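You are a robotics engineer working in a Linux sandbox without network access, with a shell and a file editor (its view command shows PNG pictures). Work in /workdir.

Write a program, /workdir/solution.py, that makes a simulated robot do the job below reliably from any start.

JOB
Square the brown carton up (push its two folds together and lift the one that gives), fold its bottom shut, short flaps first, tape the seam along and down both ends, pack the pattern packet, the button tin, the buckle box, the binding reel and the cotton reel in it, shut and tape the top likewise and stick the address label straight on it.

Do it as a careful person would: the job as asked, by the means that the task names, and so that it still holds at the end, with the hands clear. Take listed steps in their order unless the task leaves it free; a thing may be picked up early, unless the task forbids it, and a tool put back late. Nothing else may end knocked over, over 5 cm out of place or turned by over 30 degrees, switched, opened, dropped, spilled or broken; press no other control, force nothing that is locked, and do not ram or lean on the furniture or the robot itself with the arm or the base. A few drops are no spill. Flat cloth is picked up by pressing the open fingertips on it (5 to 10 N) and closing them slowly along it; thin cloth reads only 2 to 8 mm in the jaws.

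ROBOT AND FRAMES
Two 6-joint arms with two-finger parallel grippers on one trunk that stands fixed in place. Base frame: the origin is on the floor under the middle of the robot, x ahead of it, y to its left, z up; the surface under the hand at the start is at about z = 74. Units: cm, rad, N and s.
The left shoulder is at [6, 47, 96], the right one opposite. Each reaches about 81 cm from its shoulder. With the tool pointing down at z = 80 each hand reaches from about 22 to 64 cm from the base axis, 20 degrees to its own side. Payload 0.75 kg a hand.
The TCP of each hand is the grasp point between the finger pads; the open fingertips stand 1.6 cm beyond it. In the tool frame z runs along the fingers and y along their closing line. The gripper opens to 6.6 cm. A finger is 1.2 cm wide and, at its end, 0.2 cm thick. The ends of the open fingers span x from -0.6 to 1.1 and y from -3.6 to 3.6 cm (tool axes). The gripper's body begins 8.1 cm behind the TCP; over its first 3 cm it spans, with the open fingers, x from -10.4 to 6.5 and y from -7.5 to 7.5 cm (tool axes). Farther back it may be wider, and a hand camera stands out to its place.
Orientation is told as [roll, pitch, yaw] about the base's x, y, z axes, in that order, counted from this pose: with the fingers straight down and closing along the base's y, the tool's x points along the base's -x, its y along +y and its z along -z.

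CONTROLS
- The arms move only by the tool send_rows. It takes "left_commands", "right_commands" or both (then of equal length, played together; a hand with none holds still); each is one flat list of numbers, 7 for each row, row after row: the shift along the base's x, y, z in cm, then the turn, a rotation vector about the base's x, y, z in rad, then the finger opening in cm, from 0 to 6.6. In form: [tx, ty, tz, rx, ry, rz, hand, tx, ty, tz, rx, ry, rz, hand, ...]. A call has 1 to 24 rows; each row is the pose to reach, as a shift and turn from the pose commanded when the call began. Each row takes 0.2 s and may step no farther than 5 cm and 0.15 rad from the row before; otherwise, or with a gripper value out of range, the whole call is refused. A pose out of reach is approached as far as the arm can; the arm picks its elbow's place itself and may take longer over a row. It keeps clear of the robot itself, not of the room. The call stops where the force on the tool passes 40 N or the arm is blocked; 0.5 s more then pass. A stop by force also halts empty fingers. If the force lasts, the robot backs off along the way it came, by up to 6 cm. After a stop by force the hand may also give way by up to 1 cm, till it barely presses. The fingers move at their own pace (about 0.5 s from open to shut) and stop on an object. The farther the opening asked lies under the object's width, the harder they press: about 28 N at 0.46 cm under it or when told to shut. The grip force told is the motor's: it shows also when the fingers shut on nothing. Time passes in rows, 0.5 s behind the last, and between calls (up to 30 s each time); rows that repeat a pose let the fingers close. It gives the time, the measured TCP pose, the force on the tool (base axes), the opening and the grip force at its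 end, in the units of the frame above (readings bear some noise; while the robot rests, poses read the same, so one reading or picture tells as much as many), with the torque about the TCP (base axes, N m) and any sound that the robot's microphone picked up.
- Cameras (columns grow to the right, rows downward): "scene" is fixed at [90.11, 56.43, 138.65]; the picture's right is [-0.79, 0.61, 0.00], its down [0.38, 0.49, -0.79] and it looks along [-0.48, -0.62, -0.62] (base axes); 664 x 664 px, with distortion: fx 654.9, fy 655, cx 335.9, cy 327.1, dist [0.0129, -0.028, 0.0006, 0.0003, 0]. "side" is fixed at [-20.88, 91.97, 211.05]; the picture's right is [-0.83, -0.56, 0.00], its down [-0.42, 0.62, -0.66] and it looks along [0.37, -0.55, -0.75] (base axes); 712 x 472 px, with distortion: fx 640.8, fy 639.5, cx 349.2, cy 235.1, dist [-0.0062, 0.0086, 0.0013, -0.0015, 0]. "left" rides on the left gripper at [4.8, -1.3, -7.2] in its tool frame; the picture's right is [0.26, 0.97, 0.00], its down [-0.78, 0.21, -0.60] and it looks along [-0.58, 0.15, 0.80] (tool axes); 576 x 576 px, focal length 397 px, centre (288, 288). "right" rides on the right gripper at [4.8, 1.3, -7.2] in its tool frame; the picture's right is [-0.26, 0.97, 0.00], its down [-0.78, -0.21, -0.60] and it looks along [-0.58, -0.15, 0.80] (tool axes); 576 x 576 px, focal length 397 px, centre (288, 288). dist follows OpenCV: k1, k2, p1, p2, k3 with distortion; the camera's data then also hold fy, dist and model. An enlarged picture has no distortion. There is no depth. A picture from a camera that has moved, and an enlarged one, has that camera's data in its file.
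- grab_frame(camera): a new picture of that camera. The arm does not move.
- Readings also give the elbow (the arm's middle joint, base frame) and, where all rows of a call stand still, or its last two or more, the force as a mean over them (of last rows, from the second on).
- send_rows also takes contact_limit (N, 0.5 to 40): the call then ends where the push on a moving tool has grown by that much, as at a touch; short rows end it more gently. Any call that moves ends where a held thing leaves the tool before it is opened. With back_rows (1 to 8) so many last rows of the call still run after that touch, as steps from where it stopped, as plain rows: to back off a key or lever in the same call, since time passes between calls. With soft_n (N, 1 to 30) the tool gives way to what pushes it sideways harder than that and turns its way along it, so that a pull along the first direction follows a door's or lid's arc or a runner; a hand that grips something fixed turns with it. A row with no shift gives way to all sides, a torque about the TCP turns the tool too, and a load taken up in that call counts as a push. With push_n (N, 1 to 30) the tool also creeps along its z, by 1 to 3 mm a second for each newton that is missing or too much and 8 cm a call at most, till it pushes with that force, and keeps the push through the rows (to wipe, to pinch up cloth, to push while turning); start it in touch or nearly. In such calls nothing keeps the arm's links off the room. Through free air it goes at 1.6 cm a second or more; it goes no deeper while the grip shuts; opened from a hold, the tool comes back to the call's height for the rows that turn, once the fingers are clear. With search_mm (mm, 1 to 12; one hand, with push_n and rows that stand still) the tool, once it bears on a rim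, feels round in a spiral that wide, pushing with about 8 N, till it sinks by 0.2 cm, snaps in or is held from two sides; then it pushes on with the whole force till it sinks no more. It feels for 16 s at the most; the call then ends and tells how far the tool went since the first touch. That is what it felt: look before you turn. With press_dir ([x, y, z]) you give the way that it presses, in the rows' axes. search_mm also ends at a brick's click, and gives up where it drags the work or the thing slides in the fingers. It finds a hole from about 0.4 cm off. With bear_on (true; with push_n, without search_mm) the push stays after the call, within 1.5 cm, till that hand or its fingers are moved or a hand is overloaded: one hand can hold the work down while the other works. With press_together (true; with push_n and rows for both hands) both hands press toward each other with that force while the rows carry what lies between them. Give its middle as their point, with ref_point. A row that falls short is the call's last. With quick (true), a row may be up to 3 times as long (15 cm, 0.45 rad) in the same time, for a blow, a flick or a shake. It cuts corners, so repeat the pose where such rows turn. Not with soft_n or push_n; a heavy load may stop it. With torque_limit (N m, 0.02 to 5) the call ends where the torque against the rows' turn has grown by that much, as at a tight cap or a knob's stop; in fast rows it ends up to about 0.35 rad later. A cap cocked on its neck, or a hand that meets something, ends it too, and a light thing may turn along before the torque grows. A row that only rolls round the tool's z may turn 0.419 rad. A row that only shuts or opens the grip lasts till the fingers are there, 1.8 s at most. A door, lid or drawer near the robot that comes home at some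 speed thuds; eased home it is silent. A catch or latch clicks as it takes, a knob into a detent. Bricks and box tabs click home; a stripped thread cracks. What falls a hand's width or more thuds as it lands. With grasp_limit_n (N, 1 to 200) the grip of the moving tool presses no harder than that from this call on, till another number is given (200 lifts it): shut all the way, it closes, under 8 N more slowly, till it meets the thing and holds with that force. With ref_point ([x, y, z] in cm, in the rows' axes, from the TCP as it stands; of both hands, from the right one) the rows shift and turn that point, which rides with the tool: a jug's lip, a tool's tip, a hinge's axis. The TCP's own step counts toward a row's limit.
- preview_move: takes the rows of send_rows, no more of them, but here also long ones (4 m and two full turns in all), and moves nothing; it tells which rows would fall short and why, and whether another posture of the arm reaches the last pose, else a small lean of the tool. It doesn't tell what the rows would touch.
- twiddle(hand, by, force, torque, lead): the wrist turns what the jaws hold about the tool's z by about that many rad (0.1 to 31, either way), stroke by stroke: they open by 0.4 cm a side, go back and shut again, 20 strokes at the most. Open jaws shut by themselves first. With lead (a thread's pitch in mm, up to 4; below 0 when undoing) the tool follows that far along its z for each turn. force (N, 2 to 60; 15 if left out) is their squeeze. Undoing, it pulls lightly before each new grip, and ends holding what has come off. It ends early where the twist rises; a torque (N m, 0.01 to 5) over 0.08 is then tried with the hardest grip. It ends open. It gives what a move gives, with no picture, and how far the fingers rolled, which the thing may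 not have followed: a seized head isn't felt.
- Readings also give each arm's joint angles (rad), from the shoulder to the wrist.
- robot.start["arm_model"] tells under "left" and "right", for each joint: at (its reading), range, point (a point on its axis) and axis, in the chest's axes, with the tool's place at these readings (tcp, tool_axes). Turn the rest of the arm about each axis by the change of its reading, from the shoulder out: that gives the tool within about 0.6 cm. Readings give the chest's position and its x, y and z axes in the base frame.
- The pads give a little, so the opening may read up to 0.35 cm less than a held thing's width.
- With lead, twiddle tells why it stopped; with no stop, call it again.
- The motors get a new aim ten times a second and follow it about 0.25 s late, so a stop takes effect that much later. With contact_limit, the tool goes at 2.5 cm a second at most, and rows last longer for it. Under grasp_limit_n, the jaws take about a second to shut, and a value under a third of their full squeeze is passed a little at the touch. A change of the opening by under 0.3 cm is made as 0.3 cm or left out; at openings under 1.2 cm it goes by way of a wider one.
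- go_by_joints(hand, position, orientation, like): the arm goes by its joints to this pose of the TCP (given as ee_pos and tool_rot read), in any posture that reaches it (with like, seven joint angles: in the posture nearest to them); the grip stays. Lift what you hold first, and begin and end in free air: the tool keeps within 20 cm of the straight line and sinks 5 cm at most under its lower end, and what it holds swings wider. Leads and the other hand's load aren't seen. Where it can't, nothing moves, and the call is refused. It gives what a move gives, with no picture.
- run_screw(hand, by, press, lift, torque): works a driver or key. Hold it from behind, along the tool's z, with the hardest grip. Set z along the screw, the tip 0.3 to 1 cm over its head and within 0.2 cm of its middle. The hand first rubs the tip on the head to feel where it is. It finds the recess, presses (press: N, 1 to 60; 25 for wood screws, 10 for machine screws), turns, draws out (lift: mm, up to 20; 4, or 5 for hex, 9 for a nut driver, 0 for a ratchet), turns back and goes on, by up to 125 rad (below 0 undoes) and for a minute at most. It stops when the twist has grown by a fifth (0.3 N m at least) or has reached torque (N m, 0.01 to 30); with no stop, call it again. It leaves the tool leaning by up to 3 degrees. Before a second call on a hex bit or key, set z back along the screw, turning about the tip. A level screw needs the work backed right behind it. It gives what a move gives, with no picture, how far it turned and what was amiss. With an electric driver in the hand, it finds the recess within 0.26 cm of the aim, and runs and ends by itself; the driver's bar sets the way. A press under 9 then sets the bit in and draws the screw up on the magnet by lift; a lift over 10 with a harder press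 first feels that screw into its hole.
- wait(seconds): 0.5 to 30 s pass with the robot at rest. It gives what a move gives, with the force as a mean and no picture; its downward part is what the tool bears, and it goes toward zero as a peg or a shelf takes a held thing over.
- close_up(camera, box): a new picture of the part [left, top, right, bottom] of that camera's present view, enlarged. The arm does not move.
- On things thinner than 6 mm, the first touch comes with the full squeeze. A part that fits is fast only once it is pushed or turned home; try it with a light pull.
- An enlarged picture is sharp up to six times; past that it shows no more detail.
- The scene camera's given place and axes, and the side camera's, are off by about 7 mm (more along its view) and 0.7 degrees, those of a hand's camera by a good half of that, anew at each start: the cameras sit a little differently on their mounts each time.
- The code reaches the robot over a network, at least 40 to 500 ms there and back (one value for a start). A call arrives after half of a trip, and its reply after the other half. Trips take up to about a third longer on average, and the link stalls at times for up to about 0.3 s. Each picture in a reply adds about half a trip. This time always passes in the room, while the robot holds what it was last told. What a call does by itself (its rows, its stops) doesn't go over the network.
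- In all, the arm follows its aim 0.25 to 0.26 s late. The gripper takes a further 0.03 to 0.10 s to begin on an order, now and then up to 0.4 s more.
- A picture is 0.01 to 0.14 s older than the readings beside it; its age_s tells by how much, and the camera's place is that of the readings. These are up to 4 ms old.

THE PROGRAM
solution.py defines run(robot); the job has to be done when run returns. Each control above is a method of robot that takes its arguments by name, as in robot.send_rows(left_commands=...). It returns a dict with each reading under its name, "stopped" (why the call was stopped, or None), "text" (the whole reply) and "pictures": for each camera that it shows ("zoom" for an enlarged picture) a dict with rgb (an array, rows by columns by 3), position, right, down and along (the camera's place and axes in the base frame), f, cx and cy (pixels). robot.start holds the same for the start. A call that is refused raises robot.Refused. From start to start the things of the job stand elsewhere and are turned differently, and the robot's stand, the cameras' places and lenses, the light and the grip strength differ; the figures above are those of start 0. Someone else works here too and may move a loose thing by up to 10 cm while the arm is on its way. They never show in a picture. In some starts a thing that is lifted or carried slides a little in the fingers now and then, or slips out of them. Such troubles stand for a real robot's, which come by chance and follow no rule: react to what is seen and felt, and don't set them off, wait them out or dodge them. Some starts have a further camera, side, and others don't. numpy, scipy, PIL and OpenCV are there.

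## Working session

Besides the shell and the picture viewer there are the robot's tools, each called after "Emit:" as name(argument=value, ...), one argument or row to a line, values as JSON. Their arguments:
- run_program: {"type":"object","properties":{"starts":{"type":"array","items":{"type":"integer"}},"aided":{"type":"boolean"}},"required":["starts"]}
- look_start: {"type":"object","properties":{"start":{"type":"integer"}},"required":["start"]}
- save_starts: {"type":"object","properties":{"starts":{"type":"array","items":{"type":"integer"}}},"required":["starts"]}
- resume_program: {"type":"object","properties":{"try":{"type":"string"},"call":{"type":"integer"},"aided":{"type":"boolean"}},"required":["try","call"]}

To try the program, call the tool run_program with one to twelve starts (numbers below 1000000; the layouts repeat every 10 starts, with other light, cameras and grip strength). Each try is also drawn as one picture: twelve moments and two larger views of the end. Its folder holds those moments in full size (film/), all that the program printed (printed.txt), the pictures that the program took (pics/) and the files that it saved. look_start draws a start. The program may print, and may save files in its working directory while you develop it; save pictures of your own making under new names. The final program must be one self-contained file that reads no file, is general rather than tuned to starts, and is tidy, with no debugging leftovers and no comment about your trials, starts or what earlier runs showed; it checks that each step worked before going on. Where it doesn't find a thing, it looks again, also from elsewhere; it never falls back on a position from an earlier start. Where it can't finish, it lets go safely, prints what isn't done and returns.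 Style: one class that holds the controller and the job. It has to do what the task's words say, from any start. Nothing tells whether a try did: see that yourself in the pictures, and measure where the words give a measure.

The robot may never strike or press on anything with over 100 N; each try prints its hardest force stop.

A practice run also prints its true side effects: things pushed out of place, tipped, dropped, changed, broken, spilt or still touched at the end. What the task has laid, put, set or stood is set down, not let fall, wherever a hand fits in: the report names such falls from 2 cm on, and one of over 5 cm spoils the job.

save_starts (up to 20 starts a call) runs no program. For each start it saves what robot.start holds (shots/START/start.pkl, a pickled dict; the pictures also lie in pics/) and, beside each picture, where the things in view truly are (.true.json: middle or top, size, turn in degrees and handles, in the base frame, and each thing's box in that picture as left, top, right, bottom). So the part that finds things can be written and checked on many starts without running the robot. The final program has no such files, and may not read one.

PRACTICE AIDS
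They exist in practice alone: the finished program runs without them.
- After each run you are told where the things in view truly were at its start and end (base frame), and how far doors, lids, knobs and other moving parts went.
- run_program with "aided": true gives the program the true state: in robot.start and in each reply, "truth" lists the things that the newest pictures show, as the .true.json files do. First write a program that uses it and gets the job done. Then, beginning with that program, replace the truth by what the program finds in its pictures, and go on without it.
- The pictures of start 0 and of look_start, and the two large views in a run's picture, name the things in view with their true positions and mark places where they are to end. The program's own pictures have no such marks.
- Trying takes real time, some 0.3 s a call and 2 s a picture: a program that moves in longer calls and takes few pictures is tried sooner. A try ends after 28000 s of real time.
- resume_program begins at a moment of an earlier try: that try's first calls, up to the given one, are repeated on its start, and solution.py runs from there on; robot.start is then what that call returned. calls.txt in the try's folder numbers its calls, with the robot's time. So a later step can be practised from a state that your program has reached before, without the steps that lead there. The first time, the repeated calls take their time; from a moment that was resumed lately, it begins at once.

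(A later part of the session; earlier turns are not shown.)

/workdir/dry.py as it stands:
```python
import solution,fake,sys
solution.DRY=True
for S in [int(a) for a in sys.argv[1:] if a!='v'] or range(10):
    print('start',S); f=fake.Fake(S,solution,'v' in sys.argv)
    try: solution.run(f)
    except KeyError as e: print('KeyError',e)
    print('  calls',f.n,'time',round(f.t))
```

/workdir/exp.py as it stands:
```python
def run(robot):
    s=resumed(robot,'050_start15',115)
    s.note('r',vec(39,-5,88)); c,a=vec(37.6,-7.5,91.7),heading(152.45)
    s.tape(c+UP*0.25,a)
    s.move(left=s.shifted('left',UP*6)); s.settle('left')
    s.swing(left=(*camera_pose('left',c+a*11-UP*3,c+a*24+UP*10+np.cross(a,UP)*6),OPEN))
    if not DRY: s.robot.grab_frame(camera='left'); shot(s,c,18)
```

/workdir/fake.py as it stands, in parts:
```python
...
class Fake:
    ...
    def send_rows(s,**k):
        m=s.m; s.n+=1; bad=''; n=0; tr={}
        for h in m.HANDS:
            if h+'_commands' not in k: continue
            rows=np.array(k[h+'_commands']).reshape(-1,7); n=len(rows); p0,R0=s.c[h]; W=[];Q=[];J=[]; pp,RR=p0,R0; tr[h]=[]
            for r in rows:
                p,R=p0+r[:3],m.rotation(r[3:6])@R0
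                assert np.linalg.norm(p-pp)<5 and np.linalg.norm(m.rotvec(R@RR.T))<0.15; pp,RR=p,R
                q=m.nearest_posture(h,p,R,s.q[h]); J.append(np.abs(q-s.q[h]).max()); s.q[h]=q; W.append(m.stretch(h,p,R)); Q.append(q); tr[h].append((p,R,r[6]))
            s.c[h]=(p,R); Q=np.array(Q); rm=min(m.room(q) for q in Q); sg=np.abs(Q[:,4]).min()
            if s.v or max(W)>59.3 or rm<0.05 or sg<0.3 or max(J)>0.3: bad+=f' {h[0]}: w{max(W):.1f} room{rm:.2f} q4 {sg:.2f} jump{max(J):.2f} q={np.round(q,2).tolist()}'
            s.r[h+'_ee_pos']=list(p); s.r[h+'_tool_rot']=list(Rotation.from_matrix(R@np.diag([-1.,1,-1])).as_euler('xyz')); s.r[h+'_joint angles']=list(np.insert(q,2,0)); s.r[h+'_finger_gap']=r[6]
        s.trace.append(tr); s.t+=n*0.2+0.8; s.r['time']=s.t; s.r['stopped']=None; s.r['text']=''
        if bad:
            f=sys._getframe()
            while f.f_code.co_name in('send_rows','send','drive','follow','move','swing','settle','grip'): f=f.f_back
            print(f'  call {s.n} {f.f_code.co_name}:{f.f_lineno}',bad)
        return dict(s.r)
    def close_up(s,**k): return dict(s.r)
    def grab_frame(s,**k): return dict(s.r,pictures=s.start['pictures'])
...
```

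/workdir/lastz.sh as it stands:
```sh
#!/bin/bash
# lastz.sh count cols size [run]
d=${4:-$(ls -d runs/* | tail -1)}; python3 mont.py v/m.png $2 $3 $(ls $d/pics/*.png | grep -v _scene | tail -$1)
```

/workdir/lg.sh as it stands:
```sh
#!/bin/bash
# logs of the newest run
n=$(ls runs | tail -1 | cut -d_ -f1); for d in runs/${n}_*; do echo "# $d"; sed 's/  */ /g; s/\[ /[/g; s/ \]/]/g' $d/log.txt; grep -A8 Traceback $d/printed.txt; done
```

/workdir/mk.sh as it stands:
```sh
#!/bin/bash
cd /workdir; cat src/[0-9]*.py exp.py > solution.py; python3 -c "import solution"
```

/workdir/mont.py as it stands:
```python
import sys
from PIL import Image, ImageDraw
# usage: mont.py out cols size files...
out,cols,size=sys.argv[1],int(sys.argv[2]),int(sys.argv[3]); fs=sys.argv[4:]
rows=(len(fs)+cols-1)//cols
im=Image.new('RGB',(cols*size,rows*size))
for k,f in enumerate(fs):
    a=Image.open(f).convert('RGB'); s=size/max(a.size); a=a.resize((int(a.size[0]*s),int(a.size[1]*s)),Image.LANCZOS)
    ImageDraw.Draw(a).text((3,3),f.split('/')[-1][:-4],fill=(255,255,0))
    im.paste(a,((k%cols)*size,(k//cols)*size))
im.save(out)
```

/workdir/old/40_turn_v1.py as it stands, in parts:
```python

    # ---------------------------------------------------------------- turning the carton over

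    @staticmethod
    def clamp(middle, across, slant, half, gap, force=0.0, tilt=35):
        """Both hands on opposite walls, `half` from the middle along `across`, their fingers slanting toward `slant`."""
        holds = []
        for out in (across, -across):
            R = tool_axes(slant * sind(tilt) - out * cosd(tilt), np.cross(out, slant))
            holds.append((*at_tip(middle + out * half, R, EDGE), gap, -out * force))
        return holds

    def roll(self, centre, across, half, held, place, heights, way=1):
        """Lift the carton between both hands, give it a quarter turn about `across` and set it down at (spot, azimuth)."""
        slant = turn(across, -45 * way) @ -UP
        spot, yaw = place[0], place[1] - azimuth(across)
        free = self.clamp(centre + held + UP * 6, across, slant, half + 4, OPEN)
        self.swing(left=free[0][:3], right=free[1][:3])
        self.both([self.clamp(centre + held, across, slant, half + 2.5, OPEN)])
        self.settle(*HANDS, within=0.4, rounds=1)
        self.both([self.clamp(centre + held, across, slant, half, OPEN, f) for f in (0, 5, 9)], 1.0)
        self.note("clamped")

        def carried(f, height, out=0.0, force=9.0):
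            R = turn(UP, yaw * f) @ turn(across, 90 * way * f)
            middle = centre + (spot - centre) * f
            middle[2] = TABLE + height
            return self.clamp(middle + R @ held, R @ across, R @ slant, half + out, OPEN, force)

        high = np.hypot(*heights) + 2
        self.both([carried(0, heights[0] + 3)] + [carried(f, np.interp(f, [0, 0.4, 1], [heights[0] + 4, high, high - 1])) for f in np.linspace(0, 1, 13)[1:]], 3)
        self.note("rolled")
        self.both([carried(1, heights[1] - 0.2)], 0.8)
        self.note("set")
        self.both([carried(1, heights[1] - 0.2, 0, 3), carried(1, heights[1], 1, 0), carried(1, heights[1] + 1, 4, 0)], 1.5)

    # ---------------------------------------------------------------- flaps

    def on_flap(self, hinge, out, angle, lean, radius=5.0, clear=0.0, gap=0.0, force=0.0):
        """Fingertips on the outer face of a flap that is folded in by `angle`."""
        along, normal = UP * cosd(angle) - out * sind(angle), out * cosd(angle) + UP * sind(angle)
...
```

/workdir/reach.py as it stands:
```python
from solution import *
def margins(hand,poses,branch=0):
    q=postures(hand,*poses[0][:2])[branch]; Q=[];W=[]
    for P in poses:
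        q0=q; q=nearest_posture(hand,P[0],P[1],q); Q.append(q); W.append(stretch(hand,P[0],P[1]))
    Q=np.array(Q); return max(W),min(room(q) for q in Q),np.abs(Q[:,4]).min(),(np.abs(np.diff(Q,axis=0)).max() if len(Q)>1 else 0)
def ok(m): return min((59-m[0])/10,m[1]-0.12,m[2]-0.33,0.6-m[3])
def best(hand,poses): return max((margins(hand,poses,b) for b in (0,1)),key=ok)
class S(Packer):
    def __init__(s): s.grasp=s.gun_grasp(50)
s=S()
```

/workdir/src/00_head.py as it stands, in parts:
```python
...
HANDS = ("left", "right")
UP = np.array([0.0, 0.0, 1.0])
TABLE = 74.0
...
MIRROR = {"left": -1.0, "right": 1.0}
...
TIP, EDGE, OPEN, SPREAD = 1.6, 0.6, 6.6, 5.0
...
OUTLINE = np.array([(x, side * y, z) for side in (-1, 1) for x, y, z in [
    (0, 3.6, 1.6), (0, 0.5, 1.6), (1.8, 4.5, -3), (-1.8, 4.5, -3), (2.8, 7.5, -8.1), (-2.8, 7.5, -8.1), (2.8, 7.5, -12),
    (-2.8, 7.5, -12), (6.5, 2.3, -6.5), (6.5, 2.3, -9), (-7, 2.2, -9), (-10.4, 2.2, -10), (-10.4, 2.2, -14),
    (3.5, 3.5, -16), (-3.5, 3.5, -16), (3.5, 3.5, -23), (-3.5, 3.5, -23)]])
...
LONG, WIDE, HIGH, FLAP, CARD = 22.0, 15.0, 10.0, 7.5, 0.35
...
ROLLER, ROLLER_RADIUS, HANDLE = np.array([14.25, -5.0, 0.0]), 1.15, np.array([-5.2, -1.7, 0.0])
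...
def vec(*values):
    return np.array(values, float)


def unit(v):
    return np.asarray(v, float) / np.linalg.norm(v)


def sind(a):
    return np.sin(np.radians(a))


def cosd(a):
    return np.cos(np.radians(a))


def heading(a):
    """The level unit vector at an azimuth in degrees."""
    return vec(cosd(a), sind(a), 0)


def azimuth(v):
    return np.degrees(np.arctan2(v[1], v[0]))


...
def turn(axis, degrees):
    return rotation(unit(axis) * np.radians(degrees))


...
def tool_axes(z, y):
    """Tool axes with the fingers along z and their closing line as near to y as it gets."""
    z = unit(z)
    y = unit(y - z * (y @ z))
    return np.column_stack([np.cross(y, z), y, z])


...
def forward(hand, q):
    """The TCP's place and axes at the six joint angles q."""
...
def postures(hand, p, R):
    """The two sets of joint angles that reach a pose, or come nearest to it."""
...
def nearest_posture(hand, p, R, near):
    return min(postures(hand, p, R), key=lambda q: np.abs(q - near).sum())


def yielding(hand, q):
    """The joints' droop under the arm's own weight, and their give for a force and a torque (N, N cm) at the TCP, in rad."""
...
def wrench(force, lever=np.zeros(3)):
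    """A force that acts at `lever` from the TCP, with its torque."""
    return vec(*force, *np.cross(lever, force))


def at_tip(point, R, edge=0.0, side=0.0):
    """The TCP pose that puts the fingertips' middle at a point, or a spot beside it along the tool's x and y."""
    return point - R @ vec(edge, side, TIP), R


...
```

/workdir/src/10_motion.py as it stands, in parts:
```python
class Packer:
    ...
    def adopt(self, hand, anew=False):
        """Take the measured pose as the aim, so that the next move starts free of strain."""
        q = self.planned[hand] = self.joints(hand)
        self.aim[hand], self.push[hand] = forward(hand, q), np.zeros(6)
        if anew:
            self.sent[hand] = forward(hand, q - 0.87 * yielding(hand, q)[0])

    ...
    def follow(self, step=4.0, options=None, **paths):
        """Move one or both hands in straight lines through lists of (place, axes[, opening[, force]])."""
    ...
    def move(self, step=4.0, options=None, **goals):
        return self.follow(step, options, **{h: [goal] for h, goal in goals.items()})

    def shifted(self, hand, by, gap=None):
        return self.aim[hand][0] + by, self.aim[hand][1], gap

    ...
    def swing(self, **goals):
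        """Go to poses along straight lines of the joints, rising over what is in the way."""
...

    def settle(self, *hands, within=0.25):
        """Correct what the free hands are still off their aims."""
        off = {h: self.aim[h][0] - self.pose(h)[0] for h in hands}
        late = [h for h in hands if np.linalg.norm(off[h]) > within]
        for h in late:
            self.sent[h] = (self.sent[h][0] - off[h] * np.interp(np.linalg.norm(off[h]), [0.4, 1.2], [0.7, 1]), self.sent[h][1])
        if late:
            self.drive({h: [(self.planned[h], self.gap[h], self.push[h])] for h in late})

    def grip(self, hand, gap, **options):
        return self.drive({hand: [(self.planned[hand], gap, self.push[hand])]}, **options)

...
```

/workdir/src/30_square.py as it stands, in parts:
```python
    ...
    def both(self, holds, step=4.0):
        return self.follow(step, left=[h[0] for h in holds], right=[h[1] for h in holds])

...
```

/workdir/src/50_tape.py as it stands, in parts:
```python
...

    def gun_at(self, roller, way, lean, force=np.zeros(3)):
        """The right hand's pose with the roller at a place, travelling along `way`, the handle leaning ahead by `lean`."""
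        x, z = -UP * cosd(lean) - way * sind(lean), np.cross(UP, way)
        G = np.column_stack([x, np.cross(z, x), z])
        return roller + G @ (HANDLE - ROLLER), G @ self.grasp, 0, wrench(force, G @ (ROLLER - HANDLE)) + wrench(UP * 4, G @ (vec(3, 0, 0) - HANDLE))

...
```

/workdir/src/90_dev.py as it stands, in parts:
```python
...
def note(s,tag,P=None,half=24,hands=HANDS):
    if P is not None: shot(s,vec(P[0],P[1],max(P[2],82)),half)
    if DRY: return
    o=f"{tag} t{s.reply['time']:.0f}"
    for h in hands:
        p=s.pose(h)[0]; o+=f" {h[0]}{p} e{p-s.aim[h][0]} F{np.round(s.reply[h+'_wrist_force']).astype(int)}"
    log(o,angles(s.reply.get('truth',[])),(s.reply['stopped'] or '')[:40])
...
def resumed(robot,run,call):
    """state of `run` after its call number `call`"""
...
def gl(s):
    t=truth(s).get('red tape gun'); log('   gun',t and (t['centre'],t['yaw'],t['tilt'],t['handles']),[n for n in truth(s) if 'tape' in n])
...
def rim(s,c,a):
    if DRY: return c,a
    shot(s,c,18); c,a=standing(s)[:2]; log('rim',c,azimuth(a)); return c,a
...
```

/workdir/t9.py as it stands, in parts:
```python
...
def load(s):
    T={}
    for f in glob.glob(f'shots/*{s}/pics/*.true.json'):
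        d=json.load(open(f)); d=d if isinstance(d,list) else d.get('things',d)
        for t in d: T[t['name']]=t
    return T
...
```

View /workdir/v/m.png

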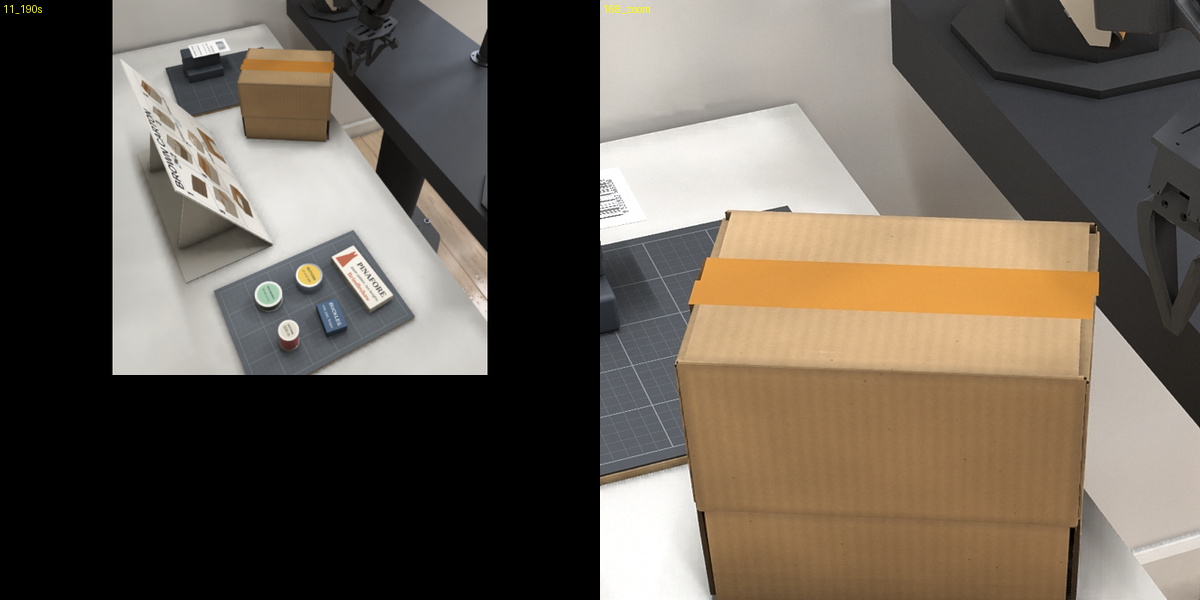

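```bash
cd /workdir && cat > t18.py <<'EOF'
from reach import *
def hug(hand,a,C,B,tilt,side,clear=0):
    sg=-MIRROR[hand]; s_=np.cross(a,UP); out=sg*(a+s_)/2**.5; corner=sg*(11.35*a+7.85*s_)
    R=B@tool_axes(-out*cosd(tilt)-UP*sind(tilt),side*np.cross(out,UP))
    return at_tip(C+B@(corner-out*(3.3-clear)),R)
for yaw0,c0 in ((153,(38,-7)),(140,(40,-4)),(160,(36,-9))):
  a=heading(yaw0); d=unit(11.35*a+7.85*np.cross(a,UP))
  for roll in (1,-1):
    for hand in HANDS:
      for side in (1,-1):
        P=[]
        for z in np.linspace(85.3,94,3): P.append(hug(hand,a,vec(*c0,z),np.eye(3),42,side))
        for f in np.linspace(0,1,25):
            C=vec(*c0,94)*(1-f)+vec(39,-2,94)*f
            B=turn(UP,f*(90-(yaw0-69.4)))@turn(d,roll*180*f); P.append(hug(hand,a,C,B,42*cosd(180*f),side))
        for z in np.linspace(94,80.6,4): P.append(hug(hand,a,vec(39,-2,z),B,-42,side))
        low=[(p+OUTLINE[4:]@R.T)[:,2].min() for p,R in P]
        print(yaw0,roll,hand,side,'D405 under' if P[0][1][2,0]>0 else 'D405 top  ',np.round(margins(hand,P,0),2).tolist(),np.round(margins(hand,P,1),2).tolist(),np.round([low[0],min(low[3:-4]),low[-1]],1))
EOF
./mk.sh; python3 t18.py
```

```text
153 1 left 1 D405 top   [38.76, -0.06, 0.2, 6.07] [38.76, 0.32, 0.2, 0.65] [85.3 84.6 80.6]
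153 1 left -1 D405 under [38.76, -0.06, 0.2, 6.07] [38.76, 0.4, 0.2, 0.65] [85.3 84.6 80.6]
153 1 right 1 D405 top   [57.01, 0.23, 1.13, 0.19] [57.01, -0.04, 1.13, 6.12] [85.3 87.6 80.6]
153 1 right -1 D405 under [57.01, -0.04, 1.13, 6.12] [57.01, -0.01, 1.13, 0.19] [85.3 87.6 80.6]
153 -1 left 1 D405 top   [38.76, -0.05, 0.12, 6.12] [38.76, -0.05, 0.12, 6.12] [85.3 87.6 80.6]
153 -1 left -1 D405 under [38.76, 0.07, 0.12, 2.32] [38.76, 0.04, 0.12, 5.64] [85.3 87.6 80.6]
153 -1 right 1 D405 top   [61.91, -0.08, 1.07, 6.11] [61.91, -0.38, 1.07, 0.27] [85.3 84.6 80.6]
153 -1 right -1 D405 under [61.91, -0.08, 1.07, 0.27] [61.91, -0.38, 1.07, 6.11] [85.3 84.6 80.6]
140 1 left 1 D405 top   [41.07, 0.0, 0.2, 6.06] [41.07, 0.32, 0.2, 0.65] [85.3 84.6 80.6]
140 1 left -1 D405 under [41.07, 0.0, 0.2, 6.06] [41.07, 0.38, 0.2, 0.65] [85.3 84.6 80.6]
140 1 right 1 D405 top   [57.01, 0.23, 0.9, 0.19] [57.01, -0.05, 0.9, 6.12] [85.3 87.6 80.6]
140 1 right -1 D405 under [57.01, -0.05, 0.9, 6.12] [57.01, 0.11, 0.9, 0.19] [85.3 87.6 80.6]
140 -1 left 1 D405 top   [40.44, 0.42, 0.13, 2.17] [40.44, 0.51, 0.13, 2.16] [85.3 87.6 80.6]
140 -1 left -1 D405 under [40.44, -0.07, 0.13, 6.25] [40.44, 0.3, 0.13, 5.24] [85.3 87.6 80.6]
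140 -1 right 1 D405 top   [61.29, -0.04, 0.84, 6.06] [61.29, -0.33, 0.84, 0.28] [85.3 84.6 80.6]
140 -1 right -1 D405 under [61.29, -0.04, 0.84, 0.28] [61.29, -0.33, 0.84, 6.06] [85.3 84.6 80.6]
160 1 left 1 D405 top   [39.17, -0.04, 0.05, 6.09] [39.17, -0.04, 0.05, 6.09] [85.3 84.6 80.6]
160 1 left -1 D405 under [39.17, -0.04, 0.05, 6.09] [39.17, 0.03, 0.05, 2.45] [85.3 84.6 80.6]
160 1 right 1 D405 top   [57.01, 0.23, 1.23, 0.19] [57.01, -0.09, 1.23, 6.13] [85.3 87.6 80.6]
160 1 right -1 D405 under [57.01, -0.05, 1.23, 6.13] [57.01, -0.09, 1.23, 0.19] [85.3 87.6 80.6]
160 -1 left 1 D405 top   [39.21, -0.09, 0.05, 6.11] [39.21, -0.09, 0.05, 6.11] [85.3 87.6 80.6]
160 -1 left -1 D405 under [39.21, 0.05, 0.05, 2.63] [39.21, -0.07, 0.05, 6.11] [85.3 87.6 80.6]
160 -1 right 1 D405 top   [62.03, -0.1, 1.18, 6.12] [62.03, -0.41, 1.18, 0.32] [85.3 84.6 80.6]
160 -1 right -1 D405 under [62.03, -0.1, 1.18, 0.32] [62.03, -0.41, 1.18, 6.12] [85.3 84.6 80.6]
```

```bash
cd /workdir && cat > t18.py <<'EOF'
from reach import *
import itertools
def hug(hand,a,C,B,tilt,side,aside,clear=0):
    sg=-MIRROR[hand]; s_=np.cross(a,UP); out=turn(UP,aside)@(sg*(a+s_)/2**.5); corner=sg*(11.35*a+7.85*s_)
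    R=B@tool_axes(-out*cosd(tilt)-UP*sind(tilt),side*np.cross(out,UP))
    return at_tip(C+B@(corner-out*(3.3-clear)),R)
def path(hand,yaw0,c0,roll,side,t0,t1,aside,mid,dm,yaw1=95,c1=(39,-1),z0=84.5):
    a=heading(yaw0); d=unit(11.35*a+7.85*np.cross(a,UP)); d0=yaw0-34.7
    P=[]
    for f in np.linspace(0,1,4): P.append(hug(hand,a,vec(*c0,z0)*(1-f)+vec(*mid,94)*f,turn(UP,f*(dm-d0)),t0,side,aside))
    for f in np.linspace(0,1,19):
        B=turn(UP,dm-d0)@turn(d,roll*180*f); c=cosd(180*f); P.append(hug(hand,a,vec(*mid,94),B,(t0 if c>0 else t1)*c,side,aside))
    for f in np.linspace(0,1,4): P.append(hug(hand,a,vec(*mid,94)*(1-f)+vec(*c1,165.9-z0)*f,turn(UP,f*(yaw1+34.7-dm))@B,-t1,side,aside))
    return P
for roll,mid,dm in itertools.product((1,-1),((38,-4),(41,-4)),(105,120)):
    out=[]
    for hand in HANDS:
        res=[]
        for side,t0,t1,aside in itertools.product((1,-1),(15,25,40),(15,25,40),(-12,0,10)):
            Ps=[path(hand,y,c,roll,side,t0,t1,aside,mid,dm) for y,c in ((153,(38,-7)),(142,(40,-4)),(160,(36,-9)))]
            for b in (0,1):
                ms=[margins(hand,P,b) for P in Ps]; m=min(ms,key=ok); P=Ps[0]
                low=[(p+OUTLINE[4:]@R.T)[:,2].min() for p,R in (P[0],P[-1])]
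                res.append((min(ok(m),0.1)+0.002*min(low),round(ok(m),2),side,t0,t1,aside,b,np.round(m,2).tolist(),np.round(low,1).tolist()))
        res.sort(reverse=True); print(roll,mid,dm,hand,res[0][1:],flush=True)
EOF
time python3 t18.py
```

```text
1 (38, -4) 105 left (np.float64(0.0), -1, 25, 25, -12, 1, [39.24, 0.12, 0.37, 0.43], [80.0, 78.9])
1 (38, -4) 105 right (np.float64(0.09), 1, 40, 40, 10, 0, [56.32, 0.21, 0.91, 0.33], [84.5, 80.9])
1 (38, -4) 120 left (np.float64(-0.02), 1, 25, 40, -12, 1, [38.13, 0.1, 0.38, 0.39], [82.0, 80.9])
1 (38, -4) 120 right (np.float64(0.09), 1, 40, 40, 10, 0, [57.15, 0.21, 1.18, 0.27], [84.5, 80.9])
1 (41, -4) 105 left (np.float64(0.05), -1, 25, 15, -12, 1, [41.84, 0.17, 0.66, 0.47], [80.0, 77.2])
1 (41, -4) 105 right (np.float64(0.09), 1, 40, 40, 10, 0, [56.32, 0.21, 0.94, 0.33], [84.5, 80.9])
1 (41, -4) 120 left (np.float64(0.02), -1, 25, 25, -12, 1, [38.13, 0.14, 0.49, 0.22], [80.0, 78.9])
1 (41, -4) 120 right (np.float64(0.09), 1, 15, 40, 10, 0, [56.32, 0.21, 1.22, 0.27], [80.3, 80.9])
-1 (38, -4) 105 left (np.float64(-0.77), -1, 40, 40, -12, 0, [40.62, 0.72, 0.09, 1.37], [84.0, 81.4])
-1 (38, -4) 105 right (np.float64(0.09), -1, 40, 40, 10, 0, [56.32, 0.21, 0.9, 0.34], [84.0, 81.4])
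-1 (38, -4) 120 left (np.float64(-0.26), 1, 25, 40, 10, 1, [35.27, 0.12, 0.07, 0.77], [82.0, 80.9])
-1 (38, -4) 120 right (np.float64(0.09), -1, 40, 40, 10, 0, [57.26, 0.21, 1.17, 0.28], [84.0, 81.4])
-1 (41, -4) 105 left (np.float64(-0.3), -1, 40, 40, -12, 0, [42.89, 0.79, 0.12, 0.9], [84.0, 81.4])
-1 (41, -4) 105 right (np.float64(0.09), -1, 40, 40, 10, 0, [56.32, 0.21, 0.93, 0.33], [84.0, 81.4])
-1 (41, -4) 120 left (np.float64(-0.28), -1, 25, 40, -12, 0, [38.13, 0.16, 0.16, 0.88], [80.0, 81.4])
-1 (41, -4) 120 right (np.float64(-0.04), -1, 40, 25, 10, 0, [57.65, 0.08, 1.09, 0.27], [84.0, 78.9])
real	0m13.640s
user	0m13.713s
sys	0m0.060s
```

```bash
cd /workdir && cat > t18b.py <<'EOF'
exec(open('t18.py').read().split('for roll,mid')[0])
for roll,mid,dm,yaw1 in itertools.product((1,-1),((41,-4),(44,-4)),(85,95),(60,75)):
    for hand in HANDS:
        res=[]
        for side,t0,t1,aside in itertools.product((1,-1),(15,25,40),(25,40,55),(-12,0,10)):
            Ps=[path(hand,y,c,roll,side,t0,t1,aside,mid,dm,yaw1,(41,-2)) for y,c in ((153,(38,-7)),(142,(40,-4)),(160,(36,-9)))]
            for b in (0,):
                ms=[margins(hand,P,b) for P in Ps]; m=min(ms,key=ok); P=Ps[0]
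                low=[(p+OUTLINE[4:]@R.T)[:,2].min() for p,R in (P[0],P[-1])]
                res.append((min(ok(m),0.1)+0.002*min(low),round(float(ok(m)),2),side,t0,t1,aside,np.round(m,2).tolist(),np.round(low,1).tolist()))
        res.sort(reverse=True)
        if res[0][1]>-0.05: print(roll,mid,dm,yaw1,hand,res[0][1:],flush=True)
        elif hand=='left': break
EOF
time python3 t18b.py
```

```text
1 (41, -4) 85 60 left (-0.04, 1, 15, 25, -12, [50.7, 0.08, 0.61, 0.63], [80.3, 76.9])
1 (41, -4) 85 60 right (0.19, 1, 40, 40, 0, [46.06, 0.59, 0.64, 0.41], [84.5, 80.9])
1 (41, -4) 95 60 left (-0.0, 1, 25, 25, -12, [46.88, 0.15, 0.44, 0.6], [82.0, 76.9])
1 (41, -4) 95 60 right (0.21, 1, 40, 55, -12, [48.22, 0.6, 0.64, 0.39], [84.5, 81.4])
1 (44, -4) 95 60 left (-0.04, 1, 25, 25, -12, [49.58, 0.18, 0.46, 0.64], [82.0, 76.9])
1 (44, -4) 95 60 right (0.23, 1, 40, 55, -12, [50.76, 0.6, 0.68, 0.37], [84.5, 81.4])
-1 (41, -4) 85 60 left (-0.03, -1, 15, 40, -12, [49.39, 0.34, 0.36, 0.63], [77.5, 81.4])
-1 (41, -4) 85 60 right (0.12, -1, 40, 55, 10, [48.32, 0.54, 0.55, 0.48], [84.0, 81.4])
-1 (41, -4) 95 60 left (0.04, -1, 15, 25, -12, [44.21, 0.16, 0.44, 0.44], [77.5, 78.9])
-1 (41, -4) 95 60 right (0.22, -1, 40, 55, 10, [50.61, 0.54, 0.75, 0.38], [84.0, 81.4])
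-1 (44, -4) 95 60 left (0.04, -1, 15, 25, -12, [46.88, 0.16, 0.46, 0.42], [77.5, 78.9])
-1 (44, -4) 95 60 right (0.23, -1, 40, 55, 10, [53.39, 0.46, 0.76, 0.37], [84.0, 81.4])
real	0m14.207s
user	0m14.279s
sys	0m0.058s
```

```bash
cd /workdir && python3 - <<'EOF'
import re
s=open('src/10_motion.py').read()
s=s.replace('''    def settle(self, *hands, within=0.25):''','''    def rewind(self, hand, p, R, posture=0):
        """Go through free air to a pose, with the wrist bent down (posture 0) or up (1)."""
        q = postures(hand, p, R)[posture]
        p, R = forward(hand, q - yielding(hand, q)[0])
        angles = Rotation.from_matrix(R @ np.diag([-1.0, 1.0, -1.0])).as_euler("xyz")
        self.reply = self.robot.go_by_joints(hand=hand, position=p.tolist(), orientation=angles.tolist(), like=np.insert(q, 2, 0).tolist())
        self.adopt(hand)
        self.sent[hand] = (p, R)

    def settle(self, *hands, within=0.25):''')
open('src/10_motion.py','w').write(s)
s=open('src/50_tape.py').read()
s=s.replace('''    def gun_at(self''','''    def return_gun(self, centre, yaw):
        G = turn(UP, yaw)
        spot, R = centre + G @ HANDLE, G @ self.grasp
        weight = wrench(UP * 4, G @ (vec(3, 0, 0) - HANDLE))
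        self.swing(right=(spot + UP * 12, R))
        self.move(2, right=(spot + UP * 3, R, 0, weight))
        self.settle("right")
        self.follow(0.7, right=[(spot, R, 0, weight), (spot - UP * 0.3, R)])
        self.note("gun down", centre, 18)
        self.grip("right", OPEN)
        del self.load["right"]
        self.move(2, right=(spot + UP * 12, R))

    def gun_at(self''')
open('src/50_tape.py','w').write(s)
open('src/60_flip.py','w').write('''
    # ---------------------------------------------------------------- turning the carton over

    def turn_over(self, centre, along, place, yaw):
        """Clamp two opposite corner edges in the open jaws and roll the carton half a turn about that diagonal."""
        side = np.cross(along, UP)
        corner = along * (LONG / 2 + CARD) + side * (WIDE / 2 + CARD)
        start, end = vec(*centre[:2], TABLE + 10.3), vec(*place[:2], TABLE + 7.6)
        high = vec(41, -4, TABLE + 20)
        swivel = (120 - azimuth(corner), yaw + azimuth(along) - 2 * azimuth(corner))

        def hug(middle, twist, roll, force=0.0, clear=0.0):
            B, hands = turn(UP, twist) @ turn(corner, roll), []
            for sign, tilt, aside in ((1, 25, -12), (-1, 40, 8)):
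                out = turn(UP, aside) @ unit(along + side) * sign
                R = B @ tool_axes(-out * cosd(tilt * cosd(roll)) - UP * sind(tilt * cosd(roll)), np.cross(out, UP) * -sign)
                spot = corner * sign - turn(UP, 2 * aside) @ unit(along + side) * sign * OPEN / 2 + out * clear
                hands.append((*at_tip(middle + B @ spot, R), OPEN, B @ unit(corner) * -sign * force))
            return hands

        left, right = hug(start + UP * 12, 0, 0, 0, 8)
        self.swing(right=right[:3])
        self.rewind("left", *left[:2], 1)
        self.both([hug(start, 0, 0, 0, 6)])
        self.settle(*HANDS)
        self.note("before", centre)
        self.both([hug(start, 0, 0, 0, 0), hug(start, 0, 0, 6), hug(start, 0, 0, 12)], 1.0)
        self.note("hug", centre)
        self.both([hug(start + (high - start) * f + UP * 2 * (f < 0.3), swivel[0] * f, 0, 12) for f in (0, 0.5, 1)], 2.0)
        self.note("up", high)
        for rolls in np.arange(7.5, 181, 7.5).reshape(4, -1):
            self.both([hug(high, swivel[0], roll, 12) for roll in rolls])
            self.note("roll", high)
        self.both([hug(high + (end + UP * 2 - high) * f, np.interp(f, [0, 1], swivel), 180, 12) for f in (0.3, 0.6, 1)], 2.5)
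        self.note("low", end)
        self.both([hug(end - UP * 0.5, swivel[1], 180, 12), hug(end - UP * 0.5, swivel[1], 180, 0), hug(end, swivel[1], 180, 0, 5)], 0.8)
        self.both([hug(end + UP * 14, swivel[1], 180, 0, 8)])
        self.note("down", end)
''')
open('exp.py','w').write('''def run(robot):
    s=resumed(robot,'051_start15',138)
    s.move(left=s.shifted('left',UP*6))
    s.return_gun(vec(48.3,-27.5,77.8),10); s.note('gun',vec(48,-27,78),18); gl(s)
    c,a=s.rim(vec(38,-7.2,91.7),heading(153))
    if a[1]<0: a=-a
    s.turn_over(c,a,vec(39,-1,0),95)
''')
s=open('fake.py').read()
s=s.replace("    def close_up(","""    def go_by_joints(s,hand,position,orientation,like):
        m=s.m; R=Rotation.from_euler('xyz',orientation).as_matrix()@np.diag([-1.,1,-1]); p=np.array(position); q=s.q[hand]=m.nearest_posture(hand,p,R,np.delete(like,2)); s.c[hand]=(p,R)
        s.r[hand+'_joint angles']=list(np.insert(q,2,0)); s.r[hand+'_ee_pos']=list(p); s.r[hand+'_tool_rot']=list(orientation); s.n+=1; s.t+=3; return dict(s.r)
    def grab_frame_(s): pass
    def close_up(""").replace("'settle','grip')","'settle','grip','both')")
open('fake.py','w').write(s)
EOF
./mk.sh && python3 dry.py 15 v | cut -c1-220
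```

```text
start 15
  call 1 run:723  l: w49.8 room0.90 q4 1.20 jump0.09 q=[1.23, 0.2, 1.41, -0.06, 1.3, 0.05]
  call 2 return_gun:528  r: w51.7 room0.70 q4 0.33 jump0.09 q=[0.56, 0.03, 2.4, -2.0, 0.33, -0.87]
  call 3 return_gun:529  r: w27.1 room0.49 q4 0.37 jump0.20 q=[0.56, 0.35, 2.41, -2.57, 0.58, -0.24]
  call 4 return_gun:530  r: w26.2 room0.45 q4 0.64 jump0.06 q=[0.57, 0.39, 2.44, -2.6, 0.64, -0.18]
  call 5 return_gun:531  r: w26.8 room0.38 q4 0.65 jump0.02 q=[0.57, 0.53, 2.43, -2.67, 0.72, -0.1]
  call 6 return_gun:533  r: w26.6 room0.38 q4 0.72 jump0.00 q=[0.57, 0.53, 2.43, -2.67, 0.72, -0.1]
  call 7 return_gun:535  r: w26.5 room0.42 q4 0.36 jump0.16 q=[0.57, 0.04, 2.44, -2.12, 0.36, -0.73]
  call 8 turn_over:612  r: w49.2 room0.66 q4 0.42 jump0.15 q=[0.17, 0.47, 1.44, 0.84, 1.54, -2.04]
  call 10 turn_over:614  l: w30.3 room0.28 q4 0.74 jump0.17 q=[0.73, 0.42, 2.29, -0.94, -0.86, -2.78] r: w48.1 room0.56 q4 1.31 jump0.07 q=[0.22, 0.66, 1.58, 0.89, 1.31, -2.25]
  call 11 turn_over:615  l: w30.1 room0.25 q4 0.88 jump0.02 q=[0.72, 0.43, 2.3, -0.93, -0.88, -2.8] r: w47.6 room0.55 q4 1.34 jump0.05 q=[0.21, 0.67, 1.53, 0.88, 1.34, -2.22]
  call 12 turn_over:617  l: w35.5 room0.28 q4 0.77 jump0.03 q=[0.84, 0.5, 2.09, -0.86, -0.77, -2.72] r: w47.4 room0.58 q4 1.24 jump0.04 q=[0.41, 0.62, 1.59, 0.96, 1.25, -2.17]
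  call 13 turn_over:619  l: w35.4 room0.40 q4 0.67 jump0.09 q=[0.73, 0.2, 2.09, -1.24, -0.67, -2.3] r: w52.6 room0.60 q4 1.28 jump0.07 q=[0.46, 0.63, 1.24, 0.9, 1.46, -1.87]
  call 14 turn_over:622  l: w35.6 room0.53 q4 0.77 jump0.11 q=[0.64, 0.47, 2.14, -0.93, -1.3, -2.0] r: w59.3 room0.17 q4 1.57 jump0.14 q=[0.43, 1.05, 0.62, 1.13, 1.99, -1.03]
  call 15 turn_over:622  l: w34.0 room0.13 q4 1.35 jump0.08 q=[0.9, 0.65, 2.23, -0.15, -1.71, -1.53] r: w59.2 room0.15 q4 1.76 jump0.07 q=[0.36, 0.87, 1.2, 1.43, 1.76, -0.54]
  call 16 turn_over:622  l: w32.4 room0.14 q4 1.24 jump0.08 q=[1.19, 0.4, 2.21, 0.64, -1.24, -0.99] r: w52.2 room0.39 q4 1.28 jump0.09 q=[0.39, 0.54, 1.58, 1.33, 1.28, 0.2]
  call 17 turn_over:622  l: w33.8 room0.66 q4 0.50 jump0.11 q=[1.07, 0.16, 2.15, 0.84, -0.5, -0.61] r: w54.5 room0.52 q4 1.25 jump0.15 q=[0.47, 0.7, 1.1, 0.88, 1.55, 1.27]
  call 18 turn_over:624  l: w32.3 room0.76 q4 0.57 jump0.07 q=[1.23, 0.46, 2.27, 0.92, -0.89, -0.34] r: w57.1 room0.22 q4 1.54 jump0.07 q=[0.56, 1.0, 0.88, 0.86, 1.56, 1.14]
  call 19 turn_over:626  l: w32.1 room0.67 q4 0.90 jump0.03 q=[1.37, 0.48, 2.39, 0.98, -1.0, -0.22] r: w58.7 room0.10 q4 1.52 jump0.04 q=[0.38, 1.12, 0.7, 0.81, 1.65, 1.14]
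  call 20 turn_over:627  l: w27.0 room0.66 q4 0.85 jump0.19 q=[1.46, -0.06, 2.42, 1.45, -0.85, -0.84] r: w60.3 room0.14 q4 1.68 jump0.17 q=[0.33, 1.04, 0.39, 0.87, 1.95, 1.4]
  calls 20 time 49
```

```bash
cd /workdir && sed -i 's/vec(41, -4, TABLE + 20)/vec(40, -4, TABLE + 20)/; s/swivel = (120 - /swivel = (117 - /; s/hug(end + UP \* 14, swivel\[1\], 180, 0, 8)/hug(end + UP * 12, swivel[1], 180, 0, 5)/' src/60_flip.py && sed -i 's/vec(39,-1,0),95/vec(38,-2,0),90/' exp.py && ./mk.sh && python3 dry.py 15 | cut -c1-220
```

```text
start 15
  calls 20 time 49
```

Emit:
resume_program(
  try="051_start15",
  call=138,
  aided=true,
)

```text
start 15: the program ran to its end; ended at 239 s after 32 calls; force stops 0; side effects: none; picture: runs/052_start15/film.png
truly, at the start (base frame, cm): brown carton middle [37.2, 15.5, 74.2], turned -90.0 degrees; pattern packet middle [43.7, 44.4, 75.9], turned 98.0 degrees; brown carton inside top [32.7, 15.5, 81.8], turned -90.0 degrees; button tin middle [53.2, 40.4, 76.1], turned 94.0 degrees; buckle box middle [52.6, 49.4, 76.0], turned 86.0 degrees; binding reel middle [61.7, 41.0, 76.0], turned 94.0 degrees; cotton reel middle [61.2, 50.0, 77.4], turned 94.0 degrees; address label middle [51.3, -39.7, 82.4], turned -91.0 degrees; brown carton back wall middle [37.1, 0.5, 75.1], turned to 178.0 degrees (shut 90.0, open 0.0); brown carton back bottom flap middle [28.2, 0.5, 75.1], turned to 0.0 degrees (shut 90.0, open 0.0); brown carton back top flap middle [46.0, 0.4, 75.1], turned to 0.0 degrees (shut 90.0, open 0.0); brown carton front bottom flap middle [28.3, 15.5, 74.2], turned to 0.0 degrees (shut 90.0, open 0.0); brown carton left wall middle [37.2, 19.0, 74.8], turned to 2.0 degrees (shut 90.0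, open 0.0); brown carton front top flap middle [46.1, 15.4, 74.2], turned to 0.0 degrees (shut 90.0, open 0.0); brown carton left bottom flap middle [28.7, 19.0, 74.8], turned to 0.0 degrees (shut 90.0, open 0.0); brown carton left top flap middle [45.7, 18.9, 74.8], turned to 0.0 degrees (shut 90.0, open 0.0)
truly, at the end (base frame, cm): brown carton middle [46.5, -1.4, 79.2], turned -91.0 degrees; pattern packet middle [43.7, 44.4, 75.9], turned 98.0 degrees; brown carton inside top [38.9, -1.3, 74.8], turned -91.0 degrees; button tin middle [53.2, 40.4, 76.1], turned 94.0 degrees; buckle box middle [52.6, 49.4, 76.0], turned 86.0 degrees; binding reel middle [61.7, 41.0, 76.0], turned 94.0 degrees; cotton reel middle [61.2, 50.0, 77.4], turned 94.0 degrees; address label middle [51.3, -39.7, 82.4], turned -91.0 degrees; brown carton right top flap middle [38.7, -12.6, 87.7], turned to 1.1 degrees (shut 90.0, open 0.0); brown carton left top flap middle [39.0, 9.7, 87.7], turned to 0.0 degrees (shut 90.0, open 0.0); brown carton back top flap middle [31.2, -1.5, 88.1], turned to 0.8 degrees (shut 90.0, open 0.0); brown carton front top flap middle [46.5, -1.4, 88.1], turned to 1.1 degrees (shut 90.0, open 0.0); brown carton right wall middle [38.7, -12.7, 79.2], turned to 88.6 degrees (shut 90.0, open 0.0); brown carton left wall middle [39.0, 9.7, 79.2], turned to 88.6 degrees (shut 90.0, open 0.0); brown carton back wall middle [31.2, -1.5, 79.2], turned to 91.4 degrees (shut 90.0, open 0.0); red tape gun middle [50.3, -29.1, 77.8], turned 5.0 degrees
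truly, parts that move: brown carton back wall turns from 90 (shut) to 0 (open) degrees: 178 at the start, 91.2 to 178 on the way, 91.4 at the end; brown carton back bottom flap turns from 90 (shut) to 0 (open) degrees: 0 at the start, 0 to 90.3 on the way, 90.3 at the end; brown carton back top flap turns from 90 (shut) to 0 (open) degrees: 0 at the start, -5 to 1.2 on the way, 0.8 at the end; brown carton front bottom flap turns from 90 (shut) to 0 (open) degrees: 0 at the start, 0 to 90.3 on the way, 90.3 at the end; brown carton left wall turns from 90 (shut) to 0 (open) degrees: 2 at the start, 2 to 88.8 on the way, 88.6 at the end; brown carton front top flap turns from 90 (shut) to 0 (open) degrees: 0 at the start, 0 to 1.1 on the way, 1.1 at the end; brown carton left bottom flap turns from 90 (shut) to 0 (open) degrees: 0 at the start, 0 to 90 on the way, 89.9 at the end; brown carton left top flap turns from 90 (shut) to 0 (open) degrees: 0 at the start, 0 to 0 on the way, 0 at the end
```

```bash
cd /workdir && ./lg.sh | cut -c1-220; ./lastz.sh 12 4 330
```

```text
# runs/052_start15
gun down t200 l[22.7 3.6 101.9] e[-0.3 -0.4 0.3] F[1 -2 -1] r[43.5 -30.2 77.4] e[0. -0.1 -0.1] F[-5 -4 9] th=89 B[b90 l90] T[r1] C=[34.8, -13.6, 86.6] y-27 t90 
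gun t204 l[22.7 3.6 102.] e[-0.3 -0.4 0.4] F[1 -2 -2] r[43.5 -30.2 89.5] e[-0. -0.2 -0.3] F[0 -1 -4] th=89 B[b90 l90 r90] T[] C=[34.8, -13.6, 86.6] y-27 t90 
 gun ([50.1, -28.7, 77.8], 7.0, 0, [[41.0, -31.5, 77.8]]) ['red tape gun']
rim [38.3 -6.8 91.7] 152.85
before t214 l[30.7 9.7 85.] e[-0. 0.2 0.] F[-2 4 4] r[46.2 -22.6 85.3] e[0. 0.1 -0.] F[2 0 3] th=89 B[l90 r90] T[l0 r1] C=[34.8, -13.6, 86.6] y-27 t90 
hug t217 l[31.6 3.3 85.3] e[0.3 -0.2 0.3] F[-11 17 4] r[43.1 -16.6 85.2] e[-0.4 0.8 -0.1] F[14 -6 -2] th=89 B[l90 r90] T[b1 l0 r1] C=[34.1, -15.2, 86.7] y-13 t90 
up t219 l[33. 5.9 94.9] e[-0.2 -0.6 0.3] F[-7 6 -6] r[44.6 -13.9 94.8] e[-0.4 0.7 -0.3] F[4 -8 -4] th=89 B[l90 r90] T[b1 l0 r1] C=[35.4, -12.5, 96.3] y-14 t91 
roll t222 l[32.6 6.3 95.5] e[-1.2 -0.6 0.2] F[-4 5 4] r[44.7 -13. 94.3] e[-0.9 1.5 -0.5] F[-10 -11 -2] th=89 B[l90 r90] T[b1 l0 r1] C=[38.0, -10.1, 101.3] y-22 t124 
roll t226 l[33.9 7.1 95.7] e[-0.4 -0.1 0.5] F[-5 8 4] r[44.8 -14.1 93.2] e[-0.7 0.7 -1.2] F[16 -6 -9] th=89 B[l90 r90] T[b1 l0 r1] C=[41.2, -9.1, 101.7] y-47 t132 
roll t229 l[36.3 8.3 96.4] e[1.4 0.9 1.2] F[-2 15 0] r[45. -15. 93.7] e[-0.2 -0.3 -1.1] F[10 -12 -9] th=89 B[l90 r90] T[b1 l0 r1] C=[48.3, -5.7, 98.2] y-96 t119 
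roll t232 l[37.3 8.9 94.9] e[1.8 1.3 0.2] F[-4 14 -5] r[45.5 -14.8 94.5] e[-0.2 -0.5 -0.6] F[-9 -20 -2] th=89 B[l90 r90] T[b1 l0 r1] C=[48.5, -5.3, 91.0] y-107 t80 
low t234 l[33.4 10.8 84.] e[1.4 1.9 -0.3] F[-2 12 4] r[44.6 -11.7 84.1] e[-0.4 -0.3 -0.5] F[-7 -19 2] th=89 B[l90] T[f1 b1 l0 r1] C=[46.1, -2.0, 80.1] y-99 t79 
down t239 l[27.8 11.8 94.2] e[-0. 0.1 -0.1] F[0 0 -6] r[48.1 -15.3 94.5] e[0.1 0.1 -0.1] F[2 0 -4] th=89 B[] T[f1 b1 l0 r1] C=[46.5, -1.4, 79.2] y-91 t90 
```

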